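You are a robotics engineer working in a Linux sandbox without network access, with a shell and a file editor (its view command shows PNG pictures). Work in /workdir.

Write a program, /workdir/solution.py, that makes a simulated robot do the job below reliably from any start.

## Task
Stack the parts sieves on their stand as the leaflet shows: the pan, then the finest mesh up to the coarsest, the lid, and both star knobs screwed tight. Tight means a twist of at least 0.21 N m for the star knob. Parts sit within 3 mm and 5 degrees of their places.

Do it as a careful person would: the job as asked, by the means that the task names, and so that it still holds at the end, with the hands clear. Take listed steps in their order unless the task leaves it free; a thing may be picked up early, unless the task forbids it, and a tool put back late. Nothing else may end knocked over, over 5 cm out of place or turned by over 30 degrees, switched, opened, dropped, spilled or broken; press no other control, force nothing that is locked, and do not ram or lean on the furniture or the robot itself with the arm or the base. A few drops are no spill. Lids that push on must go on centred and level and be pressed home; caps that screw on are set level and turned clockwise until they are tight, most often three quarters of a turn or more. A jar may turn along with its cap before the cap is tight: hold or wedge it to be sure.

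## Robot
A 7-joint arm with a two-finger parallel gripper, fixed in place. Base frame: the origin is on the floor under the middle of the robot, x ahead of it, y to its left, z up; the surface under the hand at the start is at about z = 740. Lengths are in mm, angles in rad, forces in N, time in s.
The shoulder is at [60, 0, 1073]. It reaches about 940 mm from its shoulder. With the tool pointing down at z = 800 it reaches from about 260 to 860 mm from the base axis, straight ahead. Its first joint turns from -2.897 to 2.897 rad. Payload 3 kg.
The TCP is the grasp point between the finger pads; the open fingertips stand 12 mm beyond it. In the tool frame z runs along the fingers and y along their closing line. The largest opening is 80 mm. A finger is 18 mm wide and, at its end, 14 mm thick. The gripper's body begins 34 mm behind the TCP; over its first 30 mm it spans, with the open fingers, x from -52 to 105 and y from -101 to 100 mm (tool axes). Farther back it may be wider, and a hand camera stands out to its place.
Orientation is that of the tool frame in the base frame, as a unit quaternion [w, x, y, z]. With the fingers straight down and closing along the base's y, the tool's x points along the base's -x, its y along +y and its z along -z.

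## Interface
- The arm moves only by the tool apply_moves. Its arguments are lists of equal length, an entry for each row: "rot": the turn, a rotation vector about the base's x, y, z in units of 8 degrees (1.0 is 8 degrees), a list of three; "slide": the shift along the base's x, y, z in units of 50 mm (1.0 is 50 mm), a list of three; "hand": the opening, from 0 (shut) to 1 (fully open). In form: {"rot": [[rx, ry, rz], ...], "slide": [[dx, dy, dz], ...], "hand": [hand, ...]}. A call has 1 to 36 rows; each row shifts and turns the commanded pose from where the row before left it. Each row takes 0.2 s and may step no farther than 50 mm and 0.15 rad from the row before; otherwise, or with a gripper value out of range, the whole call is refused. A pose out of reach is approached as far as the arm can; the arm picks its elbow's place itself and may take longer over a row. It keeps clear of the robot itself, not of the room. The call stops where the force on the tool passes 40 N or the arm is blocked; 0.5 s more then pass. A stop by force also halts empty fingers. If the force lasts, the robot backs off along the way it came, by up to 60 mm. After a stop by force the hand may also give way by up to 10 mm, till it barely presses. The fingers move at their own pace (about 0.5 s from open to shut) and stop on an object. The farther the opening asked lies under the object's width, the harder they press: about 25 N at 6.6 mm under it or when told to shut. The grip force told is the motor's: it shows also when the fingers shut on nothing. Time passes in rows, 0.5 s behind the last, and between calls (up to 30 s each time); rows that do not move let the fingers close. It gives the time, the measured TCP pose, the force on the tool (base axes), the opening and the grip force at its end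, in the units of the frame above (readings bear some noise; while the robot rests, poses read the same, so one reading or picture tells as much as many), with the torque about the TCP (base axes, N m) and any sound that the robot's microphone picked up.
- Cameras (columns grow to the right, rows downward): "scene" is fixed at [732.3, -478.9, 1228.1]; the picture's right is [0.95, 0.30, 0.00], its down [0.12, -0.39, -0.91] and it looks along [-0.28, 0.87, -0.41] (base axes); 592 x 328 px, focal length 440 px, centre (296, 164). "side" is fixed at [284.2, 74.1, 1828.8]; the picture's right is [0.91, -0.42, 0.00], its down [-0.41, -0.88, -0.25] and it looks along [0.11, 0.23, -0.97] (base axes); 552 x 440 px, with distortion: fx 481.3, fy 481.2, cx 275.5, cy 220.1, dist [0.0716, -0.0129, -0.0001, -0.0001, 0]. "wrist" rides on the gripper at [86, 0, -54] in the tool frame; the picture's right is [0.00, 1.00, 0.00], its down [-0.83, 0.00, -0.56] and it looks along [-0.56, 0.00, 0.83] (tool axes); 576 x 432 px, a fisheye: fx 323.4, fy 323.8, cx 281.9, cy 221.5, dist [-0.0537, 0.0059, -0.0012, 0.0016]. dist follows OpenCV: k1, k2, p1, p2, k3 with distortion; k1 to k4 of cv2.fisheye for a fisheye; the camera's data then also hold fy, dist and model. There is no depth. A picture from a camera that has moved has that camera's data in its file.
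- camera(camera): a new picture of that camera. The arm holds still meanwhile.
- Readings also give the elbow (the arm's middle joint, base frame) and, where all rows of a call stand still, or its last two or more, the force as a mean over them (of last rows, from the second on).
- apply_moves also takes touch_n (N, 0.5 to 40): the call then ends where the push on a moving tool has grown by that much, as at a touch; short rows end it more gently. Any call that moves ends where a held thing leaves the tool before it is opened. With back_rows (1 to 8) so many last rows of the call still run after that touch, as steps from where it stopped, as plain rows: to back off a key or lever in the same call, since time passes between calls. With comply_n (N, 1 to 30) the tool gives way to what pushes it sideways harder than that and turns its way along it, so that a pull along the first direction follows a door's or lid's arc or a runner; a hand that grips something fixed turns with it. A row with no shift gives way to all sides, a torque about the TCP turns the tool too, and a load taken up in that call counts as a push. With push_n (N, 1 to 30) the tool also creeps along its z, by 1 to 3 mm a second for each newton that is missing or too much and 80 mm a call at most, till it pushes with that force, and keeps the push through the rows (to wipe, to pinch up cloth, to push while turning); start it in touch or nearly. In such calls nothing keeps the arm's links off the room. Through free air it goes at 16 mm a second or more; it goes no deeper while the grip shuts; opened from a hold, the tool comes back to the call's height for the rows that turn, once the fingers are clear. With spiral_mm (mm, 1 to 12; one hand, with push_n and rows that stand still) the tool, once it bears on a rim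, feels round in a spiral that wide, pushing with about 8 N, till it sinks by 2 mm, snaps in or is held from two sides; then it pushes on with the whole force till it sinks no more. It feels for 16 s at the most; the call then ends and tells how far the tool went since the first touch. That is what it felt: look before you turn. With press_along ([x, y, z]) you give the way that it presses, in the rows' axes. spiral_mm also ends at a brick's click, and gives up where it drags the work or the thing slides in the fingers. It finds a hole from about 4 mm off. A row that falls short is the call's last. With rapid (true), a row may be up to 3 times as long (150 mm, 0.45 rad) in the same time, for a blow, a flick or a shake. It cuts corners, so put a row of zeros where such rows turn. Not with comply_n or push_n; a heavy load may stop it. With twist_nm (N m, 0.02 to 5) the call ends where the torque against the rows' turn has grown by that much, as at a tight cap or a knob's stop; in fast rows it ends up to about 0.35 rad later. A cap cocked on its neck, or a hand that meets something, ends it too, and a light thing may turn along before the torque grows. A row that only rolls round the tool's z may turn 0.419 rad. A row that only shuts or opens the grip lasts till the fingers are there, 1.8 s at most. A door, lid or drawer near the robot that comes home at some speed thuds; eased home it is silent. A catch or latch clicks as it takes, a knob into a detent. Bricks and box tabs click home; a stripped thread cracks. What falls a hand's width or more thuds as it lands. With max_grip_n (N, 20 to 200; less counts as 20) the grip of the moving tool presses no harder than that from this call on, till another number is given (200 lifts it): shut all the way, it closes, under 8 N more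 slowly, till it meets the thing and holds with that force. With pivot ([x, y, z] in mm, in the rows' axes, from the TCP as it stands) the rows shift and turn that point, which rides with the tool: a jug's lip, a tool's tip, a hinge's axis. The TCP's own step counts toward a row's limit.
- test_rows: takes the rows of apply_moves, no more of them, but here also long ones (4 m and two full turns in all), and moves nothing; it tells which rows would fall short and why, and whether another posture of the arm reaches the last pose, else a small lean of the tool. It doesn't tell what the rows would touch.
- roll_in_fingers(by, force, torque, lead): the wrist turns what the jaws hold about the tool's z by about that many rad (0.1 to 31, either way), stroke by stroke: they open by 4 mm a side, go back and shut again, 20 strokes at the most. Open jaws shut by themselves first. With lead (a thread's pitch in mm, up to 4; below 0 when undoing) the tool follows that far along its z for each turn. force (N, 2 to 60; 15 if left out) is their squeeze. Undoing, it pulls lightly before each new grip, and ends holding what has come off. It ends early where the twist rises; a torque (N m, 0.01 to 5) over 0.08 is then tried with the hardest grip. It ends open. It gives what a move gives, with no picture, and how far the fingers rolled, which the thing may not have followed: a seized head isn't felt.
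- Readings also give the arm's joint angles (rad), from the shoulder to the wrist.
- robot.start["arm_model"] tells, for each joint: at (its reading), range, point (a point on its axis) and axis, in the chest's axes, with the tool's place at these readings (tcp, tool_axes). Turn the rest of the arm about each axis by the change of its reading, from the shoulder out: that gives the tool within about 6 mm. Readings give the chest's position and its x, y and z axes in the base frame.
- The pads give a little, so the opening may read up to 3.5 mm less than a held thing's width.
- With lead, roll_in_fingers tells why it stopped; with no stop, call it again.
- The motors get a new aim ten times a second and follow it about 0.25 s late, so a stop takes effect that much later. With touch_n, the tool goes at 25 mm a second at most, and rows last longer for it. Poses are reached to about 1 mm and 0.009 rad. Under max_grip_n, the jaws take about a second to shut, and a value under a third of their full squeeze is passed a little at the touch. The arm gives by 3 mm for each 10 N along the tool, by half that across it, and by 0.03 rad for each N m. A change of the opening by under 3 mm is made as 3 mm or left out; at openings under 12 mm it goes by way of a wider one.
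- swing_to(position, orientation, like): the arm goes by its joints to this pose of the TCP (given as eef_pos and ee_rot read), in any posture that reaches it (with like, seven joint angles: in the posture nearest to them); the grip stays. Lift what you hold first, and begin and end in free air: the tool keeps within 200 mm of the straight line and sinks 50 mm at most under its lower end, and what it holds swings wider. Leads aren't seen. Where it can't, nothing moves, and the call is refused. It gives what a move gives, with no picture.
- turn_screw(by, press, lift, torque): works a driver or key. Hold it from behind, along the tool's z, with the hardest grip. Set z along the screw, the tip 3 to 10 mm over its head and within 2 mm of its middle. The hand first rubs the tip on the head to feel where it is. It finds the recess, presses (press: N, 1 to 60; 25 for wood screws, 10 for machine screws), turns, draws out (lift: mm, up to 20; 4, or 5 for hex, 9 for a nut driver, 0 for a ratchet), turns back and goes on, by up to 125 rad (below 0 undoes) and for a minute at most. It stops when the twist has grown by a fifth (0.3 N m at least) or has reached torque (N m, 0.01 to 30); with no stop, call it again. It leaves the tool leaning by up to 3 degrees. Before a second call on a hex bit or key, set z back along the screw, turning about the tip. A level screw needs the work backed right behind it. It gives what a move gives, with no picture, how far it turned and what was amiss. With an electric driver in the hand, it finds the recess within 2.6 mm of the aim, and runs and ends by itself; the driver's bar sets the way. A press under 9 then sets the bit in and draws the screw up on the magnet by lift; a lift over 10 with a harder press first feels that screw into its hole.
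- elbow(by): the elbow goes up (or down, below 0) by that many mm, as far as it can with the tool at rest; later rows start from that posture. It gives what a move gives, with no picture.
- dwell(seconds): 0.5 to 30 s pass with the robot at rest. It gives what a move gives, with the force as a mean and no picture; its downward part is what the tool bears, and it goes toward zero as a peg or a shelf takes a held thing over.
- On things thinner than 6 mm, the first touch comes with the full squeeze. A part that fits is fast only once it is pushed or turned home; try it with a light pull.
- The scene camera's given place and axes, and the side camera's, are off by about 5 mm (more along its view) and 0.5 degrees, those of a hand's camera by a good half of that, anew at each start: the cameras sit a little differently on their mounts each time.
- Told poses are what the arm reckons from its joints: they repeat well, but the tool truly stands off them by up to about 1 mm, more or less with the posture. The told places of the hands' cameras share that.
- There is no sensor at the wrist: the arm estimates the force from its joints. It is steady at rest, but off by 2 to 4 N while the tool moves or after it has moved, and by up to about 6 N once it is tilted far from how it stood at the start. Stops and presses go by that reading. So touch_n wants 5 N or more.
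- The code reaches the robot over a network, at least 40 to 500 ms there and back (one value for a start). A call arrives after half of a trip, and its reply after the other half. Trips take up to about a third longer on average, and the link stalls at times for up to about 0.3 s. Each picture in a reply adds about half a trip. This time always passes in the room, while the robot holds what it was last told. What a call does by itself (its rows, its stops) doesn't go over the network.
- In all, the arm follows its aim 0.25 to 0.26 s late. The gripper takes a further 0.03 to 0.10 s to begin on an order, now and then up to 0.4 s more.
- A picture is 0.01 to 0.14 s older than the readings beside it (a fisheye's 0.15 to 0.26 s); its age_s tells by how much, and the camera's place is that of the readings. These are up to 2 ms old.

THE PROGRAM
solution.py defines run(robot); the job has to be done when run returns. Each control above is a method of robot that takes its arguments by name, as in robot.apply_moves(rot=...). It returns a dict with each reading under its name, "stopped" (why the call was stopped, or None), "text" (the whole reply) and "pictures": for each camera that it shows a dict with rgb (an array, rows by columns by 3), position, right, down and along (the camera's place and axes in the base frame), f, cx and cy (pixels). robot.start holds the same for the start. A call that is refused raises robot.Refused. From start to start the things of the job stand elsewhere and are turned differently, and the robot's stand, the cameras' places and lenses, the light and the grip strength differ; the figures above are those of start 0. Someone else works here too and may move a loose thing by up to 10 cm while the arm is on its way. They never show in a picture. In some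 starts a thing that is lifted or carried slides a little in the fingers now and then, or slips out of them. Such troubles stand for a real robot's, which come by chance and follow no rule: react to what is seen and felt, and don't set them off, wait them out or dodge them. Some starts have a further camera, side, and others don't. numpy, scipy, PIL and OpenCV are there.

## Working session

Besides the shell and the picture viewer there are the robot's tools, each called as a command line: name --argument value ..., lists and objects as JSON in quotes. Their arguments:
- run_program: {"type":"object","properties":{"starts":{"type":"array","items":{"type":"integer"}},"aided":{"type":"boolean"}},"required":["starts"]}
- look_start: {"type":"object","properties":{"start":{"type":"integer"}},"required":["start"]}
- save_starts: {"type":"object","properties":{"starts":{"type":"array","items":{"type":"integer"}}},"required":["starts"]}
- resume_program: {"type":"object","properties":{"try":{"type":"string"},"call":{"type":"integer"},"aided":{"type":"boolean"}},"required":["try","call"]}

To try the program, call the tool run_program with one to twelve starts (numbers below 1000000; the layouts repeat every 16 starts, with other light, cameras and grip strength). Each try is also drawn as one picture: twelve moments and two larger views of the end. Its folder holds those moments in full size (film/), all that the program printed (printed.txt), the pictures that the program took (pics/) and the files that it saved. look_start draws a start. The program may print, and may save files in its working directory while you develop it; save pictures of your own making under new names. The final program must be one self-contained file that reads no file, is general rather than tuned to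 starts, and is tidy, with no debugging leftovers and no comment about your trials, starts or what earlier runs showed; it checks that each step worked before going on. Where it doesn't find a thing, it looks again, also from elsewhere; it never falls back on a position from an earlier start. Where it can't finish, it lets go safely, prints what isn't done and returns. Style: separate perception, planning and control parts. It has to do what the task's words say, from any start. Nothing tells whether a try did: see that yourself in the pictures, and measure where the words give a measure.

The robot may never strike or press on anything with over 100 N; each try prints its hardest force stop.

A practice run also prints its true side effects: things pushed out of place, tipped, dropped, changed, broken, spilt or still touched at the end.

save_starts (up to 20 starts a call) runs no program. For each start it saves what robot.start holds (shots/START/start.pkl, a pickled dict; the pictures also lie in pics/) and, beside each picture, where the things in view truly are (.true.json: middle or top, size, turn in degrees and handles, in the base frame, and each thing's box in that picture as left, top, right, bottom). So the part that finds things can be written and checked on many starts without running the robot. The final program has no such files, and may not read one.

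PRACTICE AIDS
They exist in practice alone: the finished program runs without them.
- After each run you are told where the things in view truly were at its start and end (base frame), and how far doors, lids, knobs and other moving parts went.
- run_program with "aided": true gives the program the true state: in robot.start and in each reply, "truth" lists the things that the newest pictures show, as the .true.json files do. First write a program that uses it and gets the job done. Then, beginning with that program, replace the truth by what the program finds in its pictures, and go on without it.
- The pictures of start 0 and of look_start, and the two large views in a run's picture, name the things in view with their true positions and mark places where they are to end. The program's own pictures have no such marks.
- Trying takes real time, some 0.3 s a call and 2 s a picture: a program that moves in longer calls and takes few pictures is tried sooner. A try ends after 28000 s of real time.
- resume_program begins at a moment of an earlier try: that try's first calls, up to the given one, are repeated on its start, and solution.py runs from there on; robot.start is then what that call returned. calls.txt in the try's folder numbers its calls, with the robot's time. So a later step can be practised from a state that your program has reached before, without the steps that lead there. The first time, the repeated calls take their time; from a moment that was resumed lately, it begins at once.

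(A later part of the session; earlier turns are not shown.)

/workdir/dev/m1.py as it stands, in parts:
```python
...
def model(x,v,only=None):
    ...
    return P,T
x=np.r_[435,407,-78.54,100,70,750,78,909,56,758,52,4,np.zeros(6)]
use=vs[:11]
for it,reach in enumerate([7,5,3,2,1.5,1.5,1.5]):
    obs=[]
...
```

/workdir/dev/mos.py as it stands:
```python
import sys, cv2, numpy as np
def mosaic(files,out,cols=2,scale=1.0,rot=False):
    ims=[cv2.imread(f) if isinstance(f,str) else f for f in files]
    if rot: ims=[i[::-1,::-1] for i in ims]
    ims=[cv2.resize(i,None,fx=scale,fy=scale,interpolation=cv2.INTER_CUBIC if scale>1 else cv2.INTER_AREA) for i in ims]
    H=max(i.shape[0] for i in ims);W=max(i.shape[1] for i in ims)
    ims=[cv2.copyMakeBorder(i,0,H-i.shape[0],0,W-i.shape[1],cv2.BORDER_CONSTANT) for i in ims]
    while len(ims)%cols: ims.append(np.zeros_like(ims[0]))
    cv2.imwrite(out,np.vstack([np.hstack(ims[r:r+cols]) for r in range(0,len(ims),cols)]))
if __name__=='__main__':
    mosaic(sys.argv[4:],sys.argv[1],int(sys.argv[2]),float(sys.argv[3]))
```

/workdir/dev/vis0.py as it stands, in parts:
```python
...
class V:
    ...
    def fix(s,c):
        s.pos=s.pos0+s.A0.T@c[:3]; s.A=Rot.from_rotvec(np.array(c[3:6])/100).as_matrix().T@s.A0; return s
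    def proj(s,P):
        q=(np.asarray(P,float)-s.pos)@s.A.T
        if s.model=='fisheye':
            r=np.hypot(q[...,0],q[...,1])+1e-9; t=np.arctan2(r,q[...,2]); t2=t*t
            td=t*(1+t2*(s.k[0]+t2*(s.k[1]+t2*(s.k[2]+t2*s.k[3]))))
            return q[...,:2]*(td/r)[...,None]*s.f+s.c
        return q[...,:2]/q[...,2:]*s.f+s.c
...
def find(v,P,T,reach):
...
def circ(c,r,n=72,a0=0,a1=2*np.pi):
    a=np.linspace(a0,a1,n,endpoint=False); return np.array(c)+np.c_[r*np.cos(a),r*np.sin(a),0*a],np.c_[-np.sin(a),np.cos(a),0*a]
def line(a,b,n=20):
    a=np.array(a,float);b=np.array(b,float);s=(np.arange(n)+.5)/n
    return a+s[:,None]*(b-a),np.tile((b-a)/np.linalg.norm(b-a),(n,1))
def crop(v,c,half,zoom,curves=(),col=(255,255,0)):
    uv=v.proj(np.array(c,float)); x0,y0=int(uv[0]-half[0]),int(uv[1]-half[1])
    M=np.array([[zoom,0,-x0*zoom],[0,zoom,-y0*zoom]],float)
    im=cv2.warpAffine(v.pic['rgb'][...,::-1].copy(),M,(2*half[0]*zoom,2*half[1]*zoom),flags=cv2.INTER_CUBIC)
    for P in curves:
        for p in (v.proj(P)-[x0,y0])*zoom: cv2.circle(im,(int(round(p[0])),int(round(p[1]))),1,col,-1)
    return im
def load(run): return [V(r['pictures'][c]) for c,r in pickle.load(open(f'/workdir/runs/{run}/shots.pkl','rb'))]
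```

View /workdir/tmp/a.png

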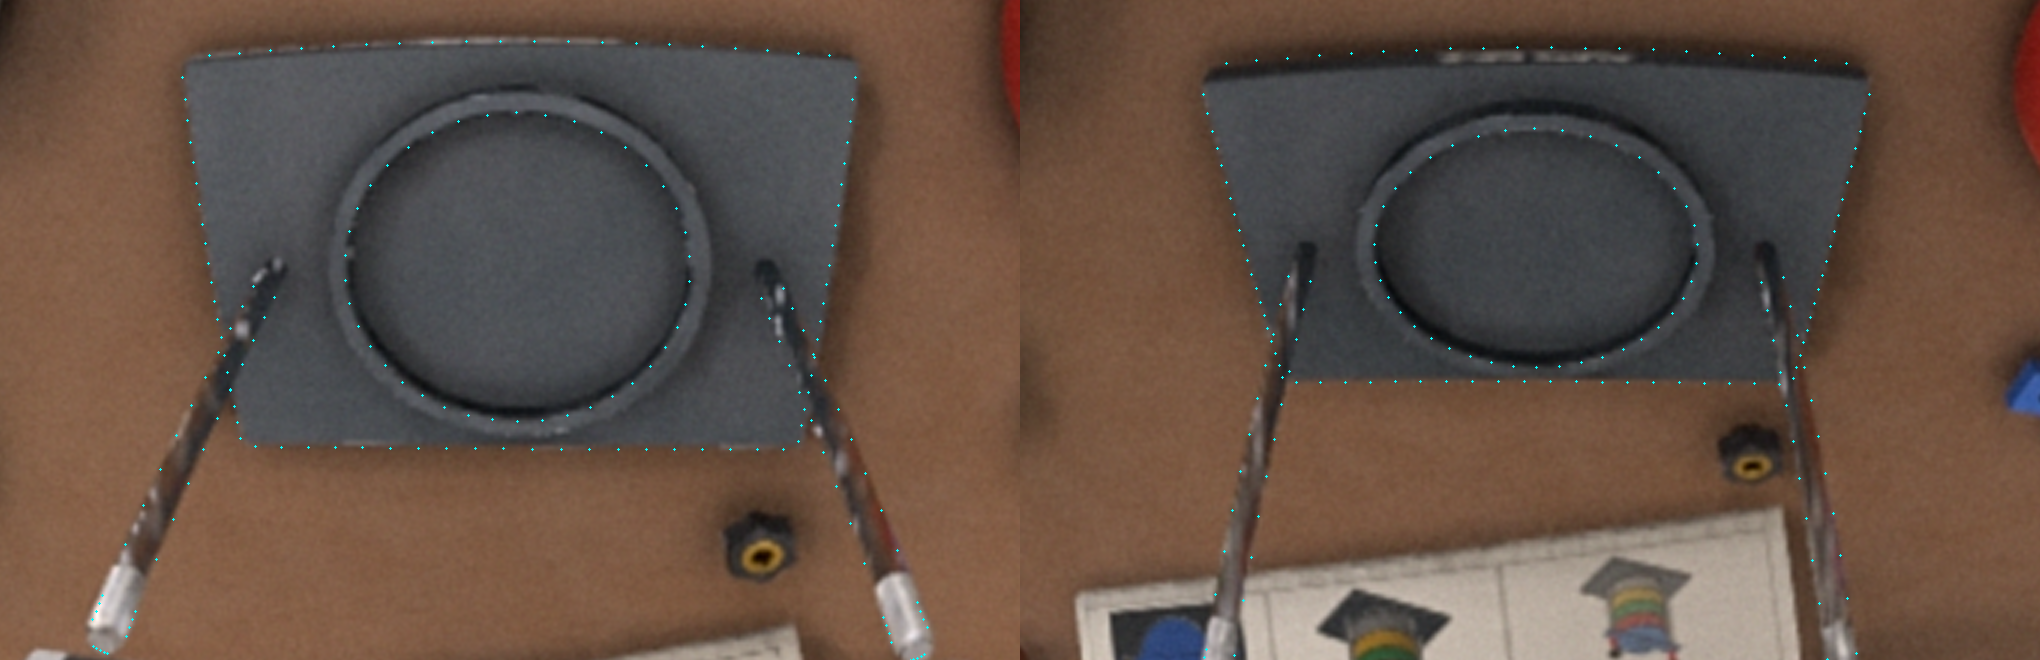

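```bash
cd /workdir; sed -i 's/x=np.r_\[435,407,-78.54,100,70,750,78,909,56,758,52,4,np.zeros(6)\]/np.set_printoptions(suppress=True,linewidth=200); x=np.r_[433.5,406.3,-78.54,100,70,752,78,909.5,58.5,759,53,4,4.4,-1.3,-3.9,-.84,.12,-.27]/; s/\[7,5,3,2,1.5,1.5,1.5\]/[2,2,2,1.5,1.5]/' dev/m1.py; python3 dev/m1.py | tail -2
cat > dev/m2.py <<'EOF'
import sys; sys.path.insert(0,'dev')
from vis0 import *; from mos import mosaic
np.set_printoptions(suppress=True,linewidth=200)
vs=load('003_start0'); cal=np.load('tmp/cal0.npy')
for v in vs: v.fix(cal)
def fit(model,x,use,sched):
    x=np.array(x,float); off=np.zeros((len(use),2))
    for it,(reach,free) in enumerate(sched):
        obs=[find(v,*model(x,v),reach) for v in use]
        free=list(free)
        def res(y):
            xx=x.copy(); xx[free]=y
            return np.concatenate([(((v.proj(model(xx,v)[0])-q)*n).sum(1))[ok] for v,(q,n,ok) in zip(use,obs)])
        s=least_squares(res,x[free],loss='cauchy',f_scale=0.5); x[free]=s.x
    print(np.round(x,2),len(s.fun),np.median(abs(s.fun)))
    return x
def sieve(x,v):
    cx,cy,zt,ro,ri,zb=x; c=np.array([cx,cy,0]); d=v.pos-c; az=np.arctan2(d[1],d[0])
    E=[circ(c+[0,0,zt],ro),circ(c+[0,0,zt],ri)]
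    if np.hypot(*d[:2])>80: E.append(circ(c+[0,0,zb],ro,16,az-.6,az+.6))
    return np.vstack([e[0] for e in E]),np.vstack([e[1] for e in E])
use=vs[15:19]
x=fit(sieve,[687,230.5,779,56,52,746],use,[(4,[0,1]),(3,[0,1,2])]+[(2,range(6))]*3)
ims=[crop(v,[688,231,765],(130,110),3,[sieve(x,v)[0]]) for v in (use[0],use[3])]
def lid(x,v):
    cx,cy,yaw,zd,rd,zb,L,W,hx,hr,zh,rh=x
    Rm=Rot.from_rotvec([0,0,yaw/100]).as_matrix(); o=np.array([cx,cy,0]); cam=(v.pos-o)@Rm
    E=[circ([0,0,zd],rd,24,.5,np.pi-.5),circ([0,0,zd],rd,24,np.pi+.5,2*np.pi-.5),circ([hx,0,zb],hr,12),circ([-hx,0,zb],hr,12),circ([0,0,zh],rh,24)]
    for s in (1,-1):
        E+=[line([s*L,-W,zb],[s*L,W,zb],8),line([s*20,W,zb],[s*L,W,zb],16),line([s*20,-W,zb],[s*L,-W,zb],16)]
    return np.vstack([e[0] for e in E])@Rm.T+o,np.vstack([e[1] for e in E])@Rm.T
use=vs[11:15]
x=fit(lid,[283,664.5,-92.5,751,56,760,92,14,78,5,783,14],use,[(4,[0,1,2]),(3,[0,1,2])]+[(3,range(12))]*2+[(1.5,range(12))]*3)
ims+=[crop(v,[284,665,760],(130,110),3,[lid(x,v)[0]]) for v in (use[2],use[3])]
mosaic(ims,'tmp/a.png',2)
def knob(x,v):
    cx,cy,z,ro,ri=x; E=[circ([cx,cy,z],ro,24),circ([cx,cy,z],ri,24)]
    return np.vstack([e[0] for e in E]),np.vstack([e[1] for e in E])
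use=vs[19:22]
x=fit(knob,[670,95.5,758,7.5,4],use,[(4,[0,1]),(3,[0,1,2])]+[(2,range(5))]*3)
mosaic([crop(v,[670,96,752],(50,45),5,[knob(x,v)[0],circ([x[0],x[1],758],14.5,36)[0],circ([x[0],x[1],758],12,36)[0]]) for v in use],'tmp/b.png',3)
EOF
python3 dev/m2.py
```

```text
[433.47 406.37 -78.68  99.83  69.7  751.88  77.54 909.59  58.17 760.15  52.72   3.76   4.4   -1.02  -3.39  -0.75   0.15  -0.32] 2278 0.4621489054778351
[433.46 406.37 -78.67  99.74  69.63 751.95  77.47 909.55  58.12 760.22  52.67   3.76   4.38  -0.99  -3.17  -0.74   0.16  -0.33] 2277 0.4627939239503738
[686.37 230.86 776.65  57.1   53.09 747.14] 560 0.5875744438223207
[282.27 664.22 -93.62 751.62  55.9  759.61  92.71  12.06  77.1    4.42 783.12  13.01] 539 0.41044993170274996
[669.18  95.72 758.26   7.8    4.89] 115 0.22873660425764258
```

View /workdir/tmp/a.png

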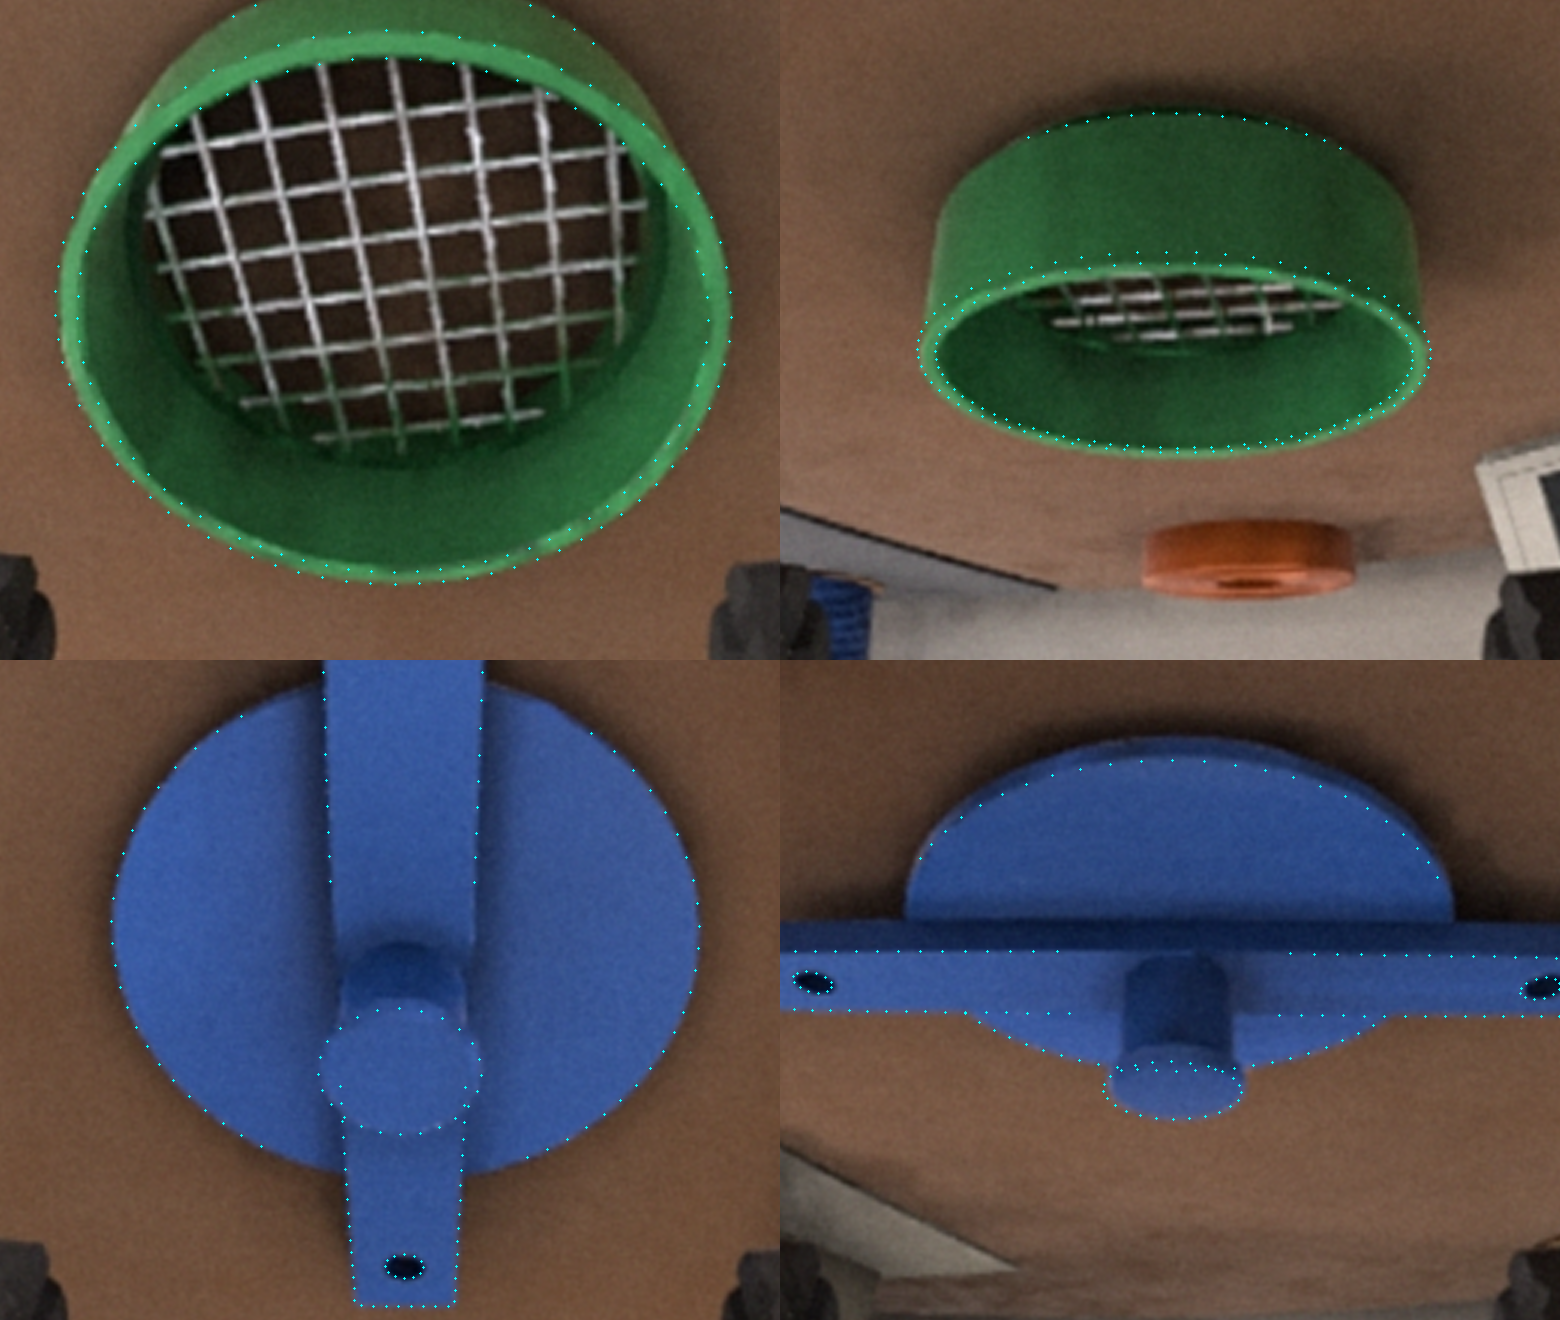

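View /workdir/tmp/b.png

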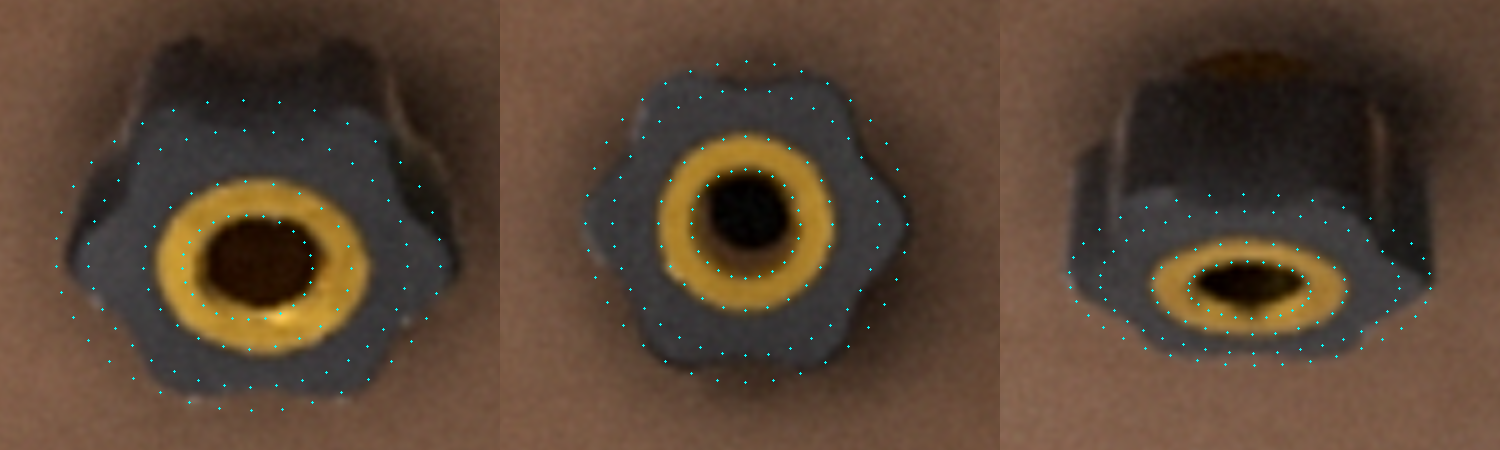

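```bash
cd /workdir; cat > dev/base.py <<'EOF'
import numpy as np, json, pickle
from scipy.spatial.transform import Rotation as Rot
R0=np.diag([-1.,1,-1]); rad=np.radians
def Rz(a): return Rot.from_rotvec([0,0,a]).as_matrix()
def down(yaw,pitch=0.): return Rz(yaw)@Rot.from_rotvec([0,-pitch,0]).as_matrix()@R0
def quatR(q): return Rot.from_quat([q[1],q[2],q[3],q[0]]).as_matrix()
class A:
    def __init__(s,robot,hand=1.0):
        s.r=robot; s.last=robot.start; s.hand=hand; s.shots=[]; s.sync()
    def sync(s): s.cp=s.p; s.cR=s.R
    @property
    def p(s): return np.array(s.last['eef_pos'],float)
    @property
    def R(s): return quatR(s.last['ee_rot'])
    def go(s,p=None,R=None,hand=None,step=40,turn=0.14,show=True,still=0,**kw):
        p=s.cp if p is None else np.array(p,float); R=s.cR if R is None else R
        if hand is not None: s.hand=hand
        d=p-s.cp; w=Rot.from_matrix(R@s.cR.T).as_rotvec()
        n=max(1,int(np.ceil(max(np.linalg.norm(d)/step,np.linalg.norm(w)/turn))))
        rot=[list(w/n/np.radians(8))]*n+[[0,0,0]]*still; sl=[list(d/n/50)]*n+[[0,0,0]]*still
        s.cp,s.cR=p,R
        for i in range(0,len(rot),36):
            s.last=s.r.apply_moves(rot=rot[i:i+36],slide=sl[i:i+36],hand=[s.hand]*len(rot[i:i+36]),**kw)
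            if s.last['stopped']: s.cp=s.p; break
        if show: s.say('go %s'%np.round(p,1))
        return s.last
    def by(s,d,**kw): return s.go(s.cp+np.array(d,float),**kw)
    def say(s,t):
        l=s.last
        extra=[x for x in l['text'].split('\n') if x.split(':')[0] not in ('clock','eef_pos','ee_rot','ft_force','moment','finger_gap','grasp_force','joint angles','elbow','chest position','chest axes',"joints allow a turn about the tool's z of")]
        z=s.R[:,2]
        print(t,'->',l['eef_pos'],'yaw %.1f tilt %.2f %.2f'%(np.degrees(np.arctan2(-s.R[1,0],-s.R[0,0])),np.degrees(z[0]),np.degrees(z[1])),'F',l['ft_force'],'M',l['moment'],'gap',l['finger_gap'],l['grasp_force'],'t',l['clock'],l['stopped'] or '',extra or '')
    def shot(s,cam='wrist'):
        r=s.r.camera(camera=cam); r['arm']=s.last; s.shots.append((cam,r)); s.truth=r.get('truth'); return r['pictures'][cam]
    def tell(s,*names):
        for t in s.truth:
            if any(n in t['name'] for n in names): print('   TRUTH',t['name'],t['centre'],t['yaw'],t['tilt'],t['foot_top_z'])
    def cam_at(s,target,dist,yaw,pitch=0.):
        R=down(yaw,pitch); along=R@np.array([-0.5625,0,0.8268])
        c=np.array(target,float)-dist*along
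        return c-R@np.array([86,0,-54.]),R
    def save(s): pickle.dump(s.shots,open('shots.pkl','wb'))
EOF
cat > dev/ex3.py <<'EOF'
def run(robot):
    a=A(robot)
    S=np.array([434.0,406.6,0]); front=np.array([-1,-1,0])/2**.5; side=np.array([1,-1,0])/2**.5
    def pick(c):
        c=np.array([*c,0.]); b=np.arctan2(c[1],c[0]-60); u=-np.array([np.cos(b),np.sin(b),0])
        g=c+54*u
        a.go(g+[0,0,1000],down(b+np.pi/2),hand=0.4); a.go(g+[0,0,830],still=1); a.shot(); a.go(g+[0,0,770],step=15); a.go(hand=0,still=2); a.shot()
        a.go(g+[0,0,830],step=15,still=2); a.shot(); a.shot('scene'); a.tell('pan','sieve')
        a.go(g+[0,0,980])
    pick([503,170.7])
    g=S+54*front
    a.go(g+[0,0,980],down(rad(135))); a.go(g+[0,0,800],step=20,still=2); a.shot(); a.shot('scene'); a.tell('pan','stand')
    for du,dv in [(0,0),(1,0),(2,0),(3,0),(4,0),(-1,0),(-2,0),(-3,0),(0,1),(0,2),(0,3),(0,-1),(0,-2),(0,-3)]:
        print('offset',du,dv)
        q=g+du*front+dv*side
        a.go(q+[0,0,795],show=False); a.go(q+[0,0,775],step=2,touch_n=7)
        a.go(q+[0,0,795],step=10,show=False)
    a.go(g+[0,0,795]); a.shot();a.go(g+[0,0,775],step=2,touch_n=7); a.shot(); a.go(hand=0.3,still=2); a.by([0,0,40],step=10); a.shot(); a.shot('scene'); a.tell('pan','stand')
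    a.go(g+[0,0,980])
    for c,z in (([102,610.5],815),([687,230.7],847),([227,486.5],879)):
        pick(c)
        a.go(g+[0,0,980],down(rad(135))); a.go(g+[0,0,z+15],step=20,still=2); a.shot(); a.shot('scene'); a.tell('sieve')
        a.go(g+[0,0,z-10],step=2,touch_n=7); a.shot(); a.go(hand=0.3,still=2); a.by([0,0,40],step=10); a.shot(); a.shot('scene'); a.tell('pan','sieve')
        a.go(g+[0,0,1000])
    a.save()
EOF
cat dev/base.py dev/ex3.py > solution.py
```

```text
(no output)
```

run_program --starts '[0]' --aided true

```text
start 0: the program ran to its end; ended at 147 s after 128 calls; force stops 0; side effects: none; picture: runs/004_start0/film.png
truly, at the start (base frame, mm): grey catch pan middle [504.0, 171.0, 759.0], turned -83.0 degrees; yellow fine sieve middle [103.0, 611.0, 759.0], turned -41.0 degrees; green medium sieve middle [688.0, 231.0, 759.0], turned 24.0 degrees; red coarse sieve middle [228.0, 487.0, 759.0], turned 122.0 degrees; blue sieve lid middle [284.0, 665.0, 761.0], turned -53.0 degrees; star knob middle [453.0, 554.0, 749.0], turned 59.0 degrees; star knob middle [671.0, 96.0, 749.0], turned 30.0 degrees; sieve stand middle [435.0, 407.0, 825.0], turned -45.0 degrees; leaflet middle [703.0, 588.0, 873.0], turned -30.0 degrees
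truly, at the end (base frame, mm): grey catch pan middle [434.0, 406.0, 773.0], turned -60.0 degrees; yellow fine sieve middle [434.0, 406.0, 805.0], turned -81.0 degrees; green medium sieve middle [433.0, 406.0, 837.0], turned 49.0 degrees; red coarse sieve middle [434.0, 406.0, 869.0], turned 96.0 degrees; blue sieve lid middle [284.0, 665.0, 761.0], turned -53.0 degrees; star knob middle [453.0, 554.0, 749.0], turned 59.0 degrees; star knob middle [671.0, 96.0, 749.0], turned 30.0 degrees; sieve stand middle [435.0, 407.0, 825.0], turned -45.0 degrees; leaflet middle [703.0, 588.0, 873.0], turned -30.0 degrees
6.0, 773.0] -60.0 0 [754.0, 793.0]
   TRUTH yellow fine sieve [434.0, 406.0, 805.0] -81.0 0 [786.0, 825.0]
   TRUTH green medium sieve [433.0, 406.0, 837.0] 49.0 0 [818.0, 857.0]
   TRUTH red coarse sieve [227.0, 485.0, 820.0] 122.0 0 [800.0, 840.0]
   TRUTH blue sieve lid [284.0, 665.0, 761.0] -53.0 0 [740.0, 783.0]
   TRUTH sieve stand [435.0, 407.0, 825.0] -45.0 0 [740.0, 909.0]
go [209.5 435.4 980. ] -> [208.4, 435.3, 979.7] yaw 161.1 tilt 0.11 -0.02 F [1.1, 0.3, -0.9] M [-0.02, 0.06, -0.05] gap 4.2 24.7 t 136.0  
go [395.8 368.4 980. ] -> [395.9, 368.3, 979.4] yaw 135.0 tilt -0.04 -0.11 F [-0.2, -0.4, -1.4] M [0.04, 0.1, -0.01] gap 4.4 24.9 t 137.8  
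go [395.8 368.4 894. ] -> [395.6, 368.0, 893.9] yaw 135.1 tilt -0.04 -0.11 F [-0.9, 0.0, -0.2] M [-0.04, -0.25, 0.0] gap 4.4 24.5 t 139.8  ['mean force: [-0.91, 0.18, -0.13]']
   TRUTH yellow fine sieve [434.0, 406.0, 805.0] -81.0 0 [786.0, 825.0]
   TRUTH green medium sieve [433.0, 406.0, 837.0] 49.0 0 [818.0, 857.0]
   TRUTH red coarse sieve [433.0, 406.0, 883.0] 96.0 1 [863.0, 904.0]
   TRUTH blue sieve lid [284.0, 665.0, 761.0] -53.0 0 [740.0, 783.0]
   TRUTH sieve stand [435.0, 407.0, 825.0] -45.0 0 [740.0, 909.0]
go [395.8 368.4 869. ] -> [395.7, 368.4, 879.4] yaw 135.1 tilt 0.26 0.02 F [0.4, -0.6, -0.8] M [0.12, -0.13, 0.04] gap 4.4 25.0 t 142.9 stopped in row 11: the force on the tool changed by as much as was asked; the commanded pose now lies on the row's line, as far along as the tool got ["stopped in row 11: the force on the tool changed by as much as was asked; the commanded pose now lies on the row's line, as far along as the tool got"]
go [395.7 368.4 879.4] -> [395.7, 368.4, 879.4] yaw 135.1 tilt 0.26 0.02 F [0.5, -0.7, -0.8] M [0.14, -0.11, 0.04] gap 24.4 0.1 t 144.4  ['mean force: [0.45, -0.78, -0.73]']
go [395.7 368.4 919.4] -> [395.6, 368.2, 919.3] yaw 135.1 tilt 0.26 0.02 F [-1.1, 1.0, 0.4] M [-0.06, -0.24, -0.01] gap 24.4 0.0 t 145.8  
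   TRUTH grey catch pan [434.0, 406.0, 773.0] -60.0 0 [754.0, 793.0]
   TRUTH yellow fine sieve [434.0, 406.0, 805.0] -81.0 0 [786.0, 825.0]
   TRUTH green medium sieve [433.0, 406.0, 837.0] 49.0 0 [818.0, 857.0]
   TRUTH red coarse sieve [434.0, 406.0, 869.0] 96.0 0 [850.0, 889.0]
   TRUTH blue sieve lid [284.0, 665.0, 761.0] -53.0 0 [740.0, 783.0]
   TRUTH sieve stand [435.0, 407.0, 825.0] -45.0 0 [740.0, 909.0]
go [ 395.8  368.4 1000. ] -> [395.0, 367.6, 999.3] yaw 135.1 tilt 0.15 0.06 F [-0.3, 1.2, 0.2] M [-0.03, -0.18, 0.0] gap 24.4 0.1 t 147.3
```

```bash
cd /workdir; sed -i "s/l\['stopped'\] or '',extra or ''/(l['stopped'] or '')[:60],[e[:300] for e in extra if not e.startswith('mean force') and e!=l['stopped']] or ''/" dev/base.py; head -62 runs/004_start0/printed.txt | grep -v 'blue sieve\|red co\|green me\|yellow f' | sed 's/: the force on the tool changed.*//; s/\[.mean force.*//' | cut -c1-190; grep 'stopped in' runs/004_start0/printed.txt | tail -3| cut -c1-170; ls runs/004_start0/pics | grep png | tr '\n' ' '
```

```text
go [ 452.6  151.3 1000. ] -> [451.9, 151.9, 1000.2] yaw 111.3 tilt -0.19 0.13 F [0.5, 0.0, 0.9] M [-0.03, 0.1, 0.11] gap 32.2 0.0 t 3.4  
go [452.6 151.3 830. ] -> [452.2, 152.0, 829.3] yaw 111.0 tilt -0.09 0.06 F [-0.5, 0.4, 0.6] M [0.0, -0.2, 0.0] gap 32.2 0.0 t 5.2  
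go [452.6 151.3 770. ] -> [451.7, 151.8, 769.6] yaw 111.0 tilt -0.09 0.06 F [0.4, 1.1, 1.2] M [-0.09, 0.04, -0.05] gap 32.2 0.1 t 6.7  
go [452.6 151.3 770. ] -> [451.7, 151.7, 769.6] yaw 111.0 tilt -0.09 0.06 F [1.6, 0.4, 1.5] M [-0.01, 0.12, -0.07] gap 4.0 24.9 t 8.1  
go [452.6 151.3 830. ] -> [451.6, 151.6, 829.2] yaw 111.0 tilt -0.25 0.04 F [0.6, 0.0, -0.1] M [-0.12, 0.0, 0.12] gap 4.0 24.4 t 10.1  
   TRUTH grey catch pan [502.0, 171.0, 819.0] -82.0 0 [799.0, 839.0]
   TRUTH sieve stand [435.0, 407.0, 825.0] -45.0 0 [740.0, 909.0]
go [452.6 151.3 980. ] -> [451.7, 150.8, 979.8] yaw 110.9 tilt 0.00 -0.00 F [1.2, 1.4, -1.5] M [-0.09, 0.01, -0.04] gap 4.0 24.9 t 11.9  
go [395.8 368.4 980. ] -> [394.3, 369.8, 979.1] yaw 135.1 tilt 0.02 -0.26 F [0.0, -0.7, -1.6] M [0.01, -0.07, 0.06] gap 4.0 24.8 t 13.7  
go [395.8 368.4 800. ] -> [395.1, 369.3, 799.4] yaw 135.0 tilt -0.09 -0.21 F [-0.2, 0.5, -0.1] M [-0.04, -0.01, 0.01] gap 4.0 25.0 t 16.4  
   TRUTH grey catch pan [433.0, 407.0, 789.0] -58.0 0 [769.0, 809.0]
   TRUTH sieve stand [435.0, 407.0, 825.0] -45.0 0 [740.0, 909.0]
offset 0 0
go [395.8 368.4 775. ] -> [395.9, 369.1, 783.8] yaw 134.6 tilt 0.00 -0.00 F [0.3, -0.5, 1.3] M [0.11, -0.06, 0.03] gap 4.0 24.8 t 19.8 stopped in row 8
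offset 1 0
go [395.1 367.7 775. ] -> [395.3, 368.8, 783.7] yaw 134.4 tilt 0.39 0.33 F [2.4, 0.9, 1.1] M [-0.1, -0.15, -0.14] gap 4.0 25.1 t 23.9 stopped in row 8
offset 2 0
go [394.4 367.  775. ] -> [392.8, 366.4, 790.5] yaw 134.8 tilt -0.17 0.19 F [0.4, -0.7, 0.8] M [-0.02, 0.08, 0.05] gap 4.0 25.2 t 27.4 stopped in row 5
offset 3 0
go [393.7 366.3 775. ] -> [394.1, 365.8, 790.5] yaw 134.8 tilt -0.17 0.19 F [0.1, 0.6, 0.6] M [-0.17, 0.07, 0.05] gap 4.0 25.7 t 30.6 stopped in row 5
offset 4 0
go [393.  365.6 775. ] -> [393.2, 365.5, 790.5] yaw 134.8 tilt -0.17 0.19 F [-1.1, 0.7, 0.4] M [-0.13, -0.13, 0.05] gap 4.0 24.9 t 33.9 stopped in row 5
offset -1 0
go [396.5 369.1 775. ] -> [396.5, 369.4, 783.4] yaw 134.8 tilt -0.02 0.26 F [-0.2, -0.3, 2.6] M [-0.04, 0.08, 0.08] gap 4.0 25.1 t 37.7 stopped in row 8
offset -2 0
go [397.2 369.8 775. ] -> [396.7, 369.6, 783.4] yaw 134.8 tilt -0.11 0.04 F [0.4, -0.4, 2.9] M [-0.22, -0.21, -0.1] gap 4.0 25.0 t 41.7 stopped in row 8
offset -3 0
go [397.9 370.5 775. ] -> [397.1, 369.2, 785.5] yaw 134.7 tilt 0.33 0.48 F [-3.6, -3.7, 2.2] M [0.08, -0.29, -0.04] gap 4.0 25.1 t 45.6 stopped in row 8
offset 0 1
go [396.5 367.7 775. ] -> [397.6, 369.1, 783.4] yaw 134.8 tilt 0.09 0.21 F [0.1, -1.1, 1.9] M [0.01, -0.01, 0.04] gap 4.0 25.4 t 49.4 stopped in row 8
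offset 0 2
go [397.2 367.  775. ] -> [397.4, 367.6, 783.3] yaw 135.0 tilt 0.09 0.21 F [0.3, 0.6, 0.1] M [-0.07, -0.02, 0.11] gap 4.0 24.9 t 53.5 stopped in row 9
offset 0 3
go [397.9 366.3 775. ] -> [397.2, 367.1, 783.1] yaw 135.2 tilt 0.17 0.42 F [-0.7, 3.6, 0.9] M [-0.11, -0.02, 0.08] gap 4.0 25.2 t 57.7 stopped in row 9
offset 0 -1
go [395.1 369.1 775. ] -> [396.3, 368.5, 783.2] yaw 135.0 tilt 0.04 0.11 F [-0.3, 1.0, 1.3] M [-0.14, -0.07, 0.05] gap 4.0 24.8 t 61.8 stopped in row 8
offset 0 -2
go [394.4 369.8 775. ] -> [394.4, 369.0, 788.9] yaw 135.1 tilt -0.19 0.45 F [0.8, -0.1, -1.2] M [-0.08, -0.02, 0.04] gap 4.0 25.4 t 65.4 stopped in row 6
offset 0 -3
go [393.7 370.5 775. ] -> [393.8, 370.6, 787.3] yaw 134.9 tilt -0.02 0.26 F [0.8, 0.6, -1.2] M [-0.08, 0.07, -0.02] gap 4.0 24.9 t 69.0 stopped in row 7
go [395.8 368.4 795. ] -> [395.4, 368.1, 794.8] yaw 135.0 tilt -0.02 0.26 F [2.1, -0.4, -0.5] M [-0.08, 0.21, 0.0] gap 4.0 24.6 t 70.6  
go [395.8 368.4 775. ] -> [395.6, 369.0, 786.3] yaw 134.9 tilt 0.45 0.19 F [2.5, -0.3, 0.4] M [-0.04, 0.08, -0.05] gap 4.0 25.2 t 72.8 stopped in row 7
go [395.6 369.  786.3] -> [395.7, 368.2, 786.5] yaw 135.0 tilt -0.11 0.04 F [-0.7, 0.2, 0.4] M [-0.11, -0.14, -0.06] gap 23.8 0.2 t 74.3  
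go [395.6 369.  826.3] -> [395.0, 368.1, 826.3] yaw 135.0 tilt 0.00 -0.00 F [-0.1, 0.3, -1.8] M [0.0, -0.12, -0.05] gap 23.8 0.0 t 75.7  
   TRUTH grey catch pan [433.0, 408.0, 777.0] -57.0 4 [753.0, 802.0]
   TRUTH sieve stand [435.0, 407.0, 825.0] -45.0 0 [740.0, 909.0]
go [395.8 368.4 980. ] -> [395.7, 367.3, 980.9] yaw 135.0 tilt -0.06 0.15 F [0.5, 0.0, 0.1] M [0.01, 0.1, 0.07] gap 23.8 0.1 t 77.3  
go [  98.3  556.6 1000. ] -> [98.7, 555.8, 999.6] yaw 176.0 tilt -0.11 0.23 F [0.2, 0.3, 0.6] M [-0.01, -0.13, 0.05] gap 31.8 0.1 t 80.6  
go [ 98.3 556.6 830. ] -> [97.9, 556.4, 829.7] yaw 176.0 tilt -0.11 0.12 F [-0.1, -1.3, 0.4] M [0.14, 0.02, 0.0] gap 31.8 0.0 t 83.1  
go [ 98.3 556.6 770. ] -> [97.9, 556.7, 770.5] yaw 176.0 tilt -0.11 0.12 F [0.8, 0.3, 0.4] M [-0.02, -0.02, 0.07] gap 31.8 0.0 t 84.7  
go [ 98.3 556.6 770. ] -> [97.9, 556.6, 770.2] yaw 175.9 tilt -0.11 0.23 F [0.7, 0.2, -0.3] M [-0.01, -0.05, 0.05] gap 4.4 25.0 t 86.1  
go [ 98.3 556.6 830. ] -> [97.6, 556.1, 830.2] yaw 176.0 tilt -0.11 0.12 F [-0.3, 0.6, -1.1] M [-0.18, -0.07, 0.08] gap 4.4 25.1 t 88.0  
   TRUTH grey catch pan [433.0, 408.0, 777.0] -57.0 4 [753.0, 802.0]
   TRUTH sieve stand [435.0, 407.0, 825.0] -45.0 0 [740.0, 909.0]
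go [395.8 368.4 805. ] -> [396.1, 368.7, 816.1] yaw 134.9 tilt 0.09 0.21 F [1.3, 2.0, -0.8] M [-0.13, -0.01, -0.11] gap 4.4 24.8 t 97.8 stopped in row 10: the force on th
go [395.8 368.4 837. ] -> [395.7, 368.3, 847.9] yaw 135.0 tilt 0.21 -0.09 F [-0.2, 0.3, 1.4] M [-0.04, -0.17, -0.05] gap 4.2 25.0 t 120.3 stopped in row 10: the force on 
go [395.8 368.4 869. ] -> [395.7, 368.4, 879.4] yaw 135.1 tilt 0.26 0.02 F [0.4, -0.6, -0.8] M [0.12, -0.13, 0.04] gap 4.4 25.0 t 142.9 stopped in row 11: the force on th
000_scene.png 000_side.png 000_wrist.png 004_wrist.png 007_wrist.png 009_wrist.png 010_scene.png 015_wrist.png 016_scene.png 069_wrist.png 071_wrist.png 075_wrist.png 076_scene.png 081_wrist.png 084_wrist.png 086_wrist.png 087_scene.png 092_wrist.png 093_scene.png 095_wrist.png 099_wrist.png 100_scene.png 105_wrist.png 108_wrist.png 110_wrist.png 111_scene.png 115_wrist.png 117_scene.png 119_wrist.png 122_wrist.png 123_scene.png 127_wrist.png 131_wrist.png 133_wrist.png 134_scene.png 138_wrist.png 139_scene.png 141_wrist.png 144_wrist.png 145_scene.png 
```

```bash
cd /workdir; P=runs/004_start0/pics; python3 dev/mos.py tmp/a.png 3 1 $P/{004,007,015,092,138,144}_wrist.png $P/{016,093,145}_scene.png; tail -3 runs/004_start0/calls.txt
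```

```text
126 145.9 s camera
127 146.0 s camera
128 147.3 s apply_moves
```

View /workdir/tmp/a.png

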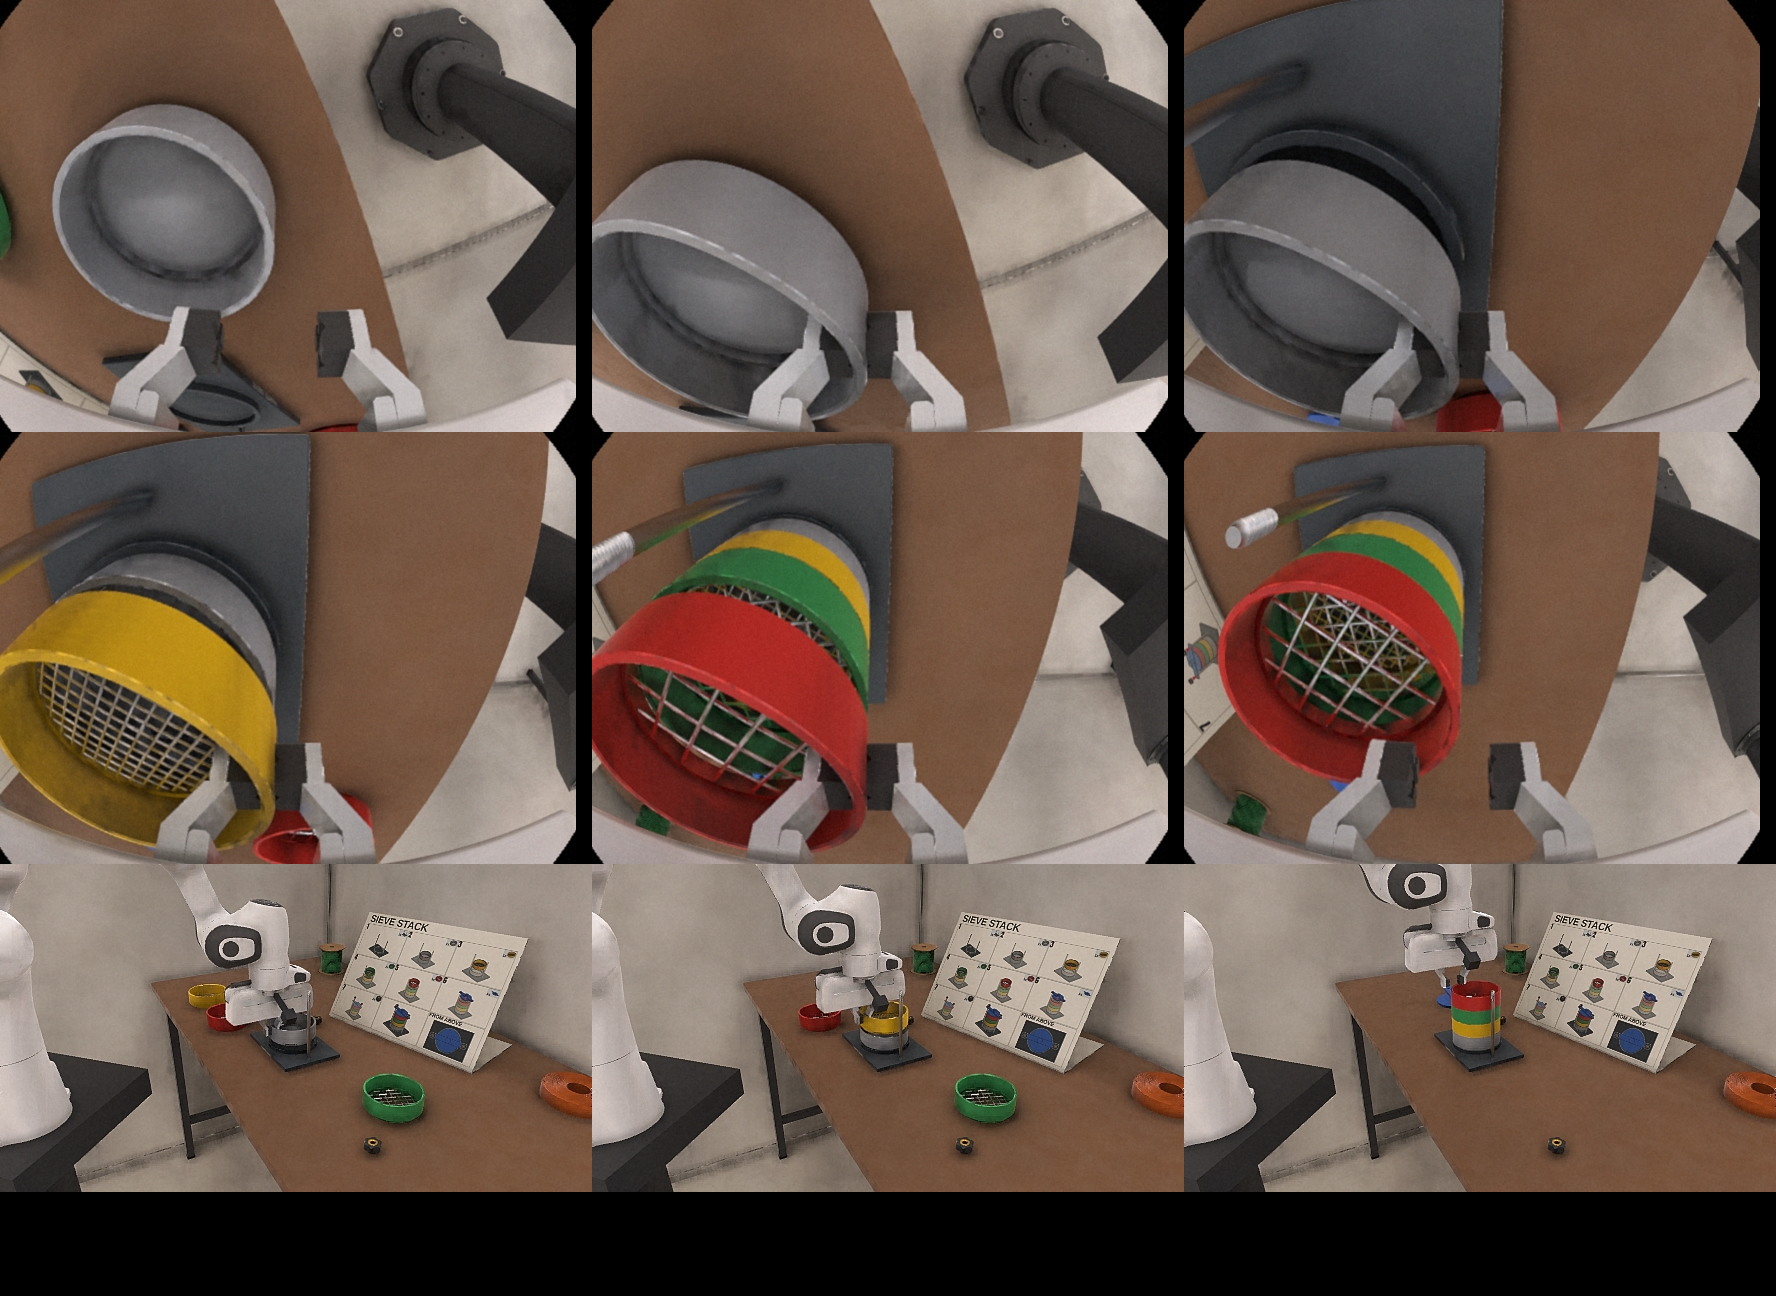

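```bash
cd /workdir; cat > dev/ex4.py <<'EOF'
def run(robot):
    a=A(robot,0.3)
    S=np.array([434.0,406.5,0]); front=np.array([-1,-1,0])/2**.5; side=np.array([1,-1,0])/2**.5
    L=np.array([283,664.5,0]); 
    a.go(L+[0,0,1000],down(rad(36.5)),hand=0.7); a.go(L+[0,0,830],still=1); a.shot()
    a.go(L+[0,0,774],step=15); a.go(hand=0,still=2); a.shot(); a.tell('lid')
    a.go(L+[0,0,1000],step=25); a.go(S+[0,0,1000],down(rad(45)))
    a.go(S+[0,0,960],still=2); a.shot(); a.tell('lid')
    a.go(S+[0,0,945],still=2); a.shot(); a.tell('lid')
    a.go(S+[0,0,936],still=2); a.shot(); a.shot('scene'); a.tell('lid')
    for du,dv in [(0,0),(1,0),(2,0),(-1,0),(-2,0),(0,1),(0,2),(0,-1),(0,-2)]:
        print('offset',du,dv)
        q=S+du*front+dv*side
        a.go(q+[0,0,936],show=False); a.go(q+[0,0,910],step=2,touch_n=7)
        a.go(q+[0,0,936],step=5,show=False)
    a.go(S+[0,0,936],still=2); a.shot(); a.tell('lid')
    a.go(S+[0,0,910],step=2,touch_n=7)
    a.go(still=4,push_n=12,spiral_mm=4); a.sync(); a.shot(); a.tell('lid')
    a.go(hand=0.7,still=2); a.by([0,0,50],step=10,still=2); a.shot(); a.shot('scene'); a.tell('lid')
    a.go(S+[0,0,1000])
    K=np.array([669.7,95.8,0])
    a.go(K+[0,0,1000],down(rad(30)),hand=0.6); a.go(K+[0,0,800],still=2); a.shot()
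    a.go(K+[0,0,755],step=10); a.go(hand=0,still=2); a.shot(); a.tell('knob')
    a.go(K+[0,0,1000],step=25); 
    Q=S+77.5*side
    a.go(Q+[0,0,1000],down(rad(45)))
    a.go(Q+[0,0,945],still=2); a.shot(); a.tell('knob')
    a.go(Q+[0,0,932],still=2); a.shot(); a.shot('scene'); a.tell('knob')
    a.save()
EOF
cat dev/base.py dev/ex4.py > solution.py
```

```text
(no output)
```

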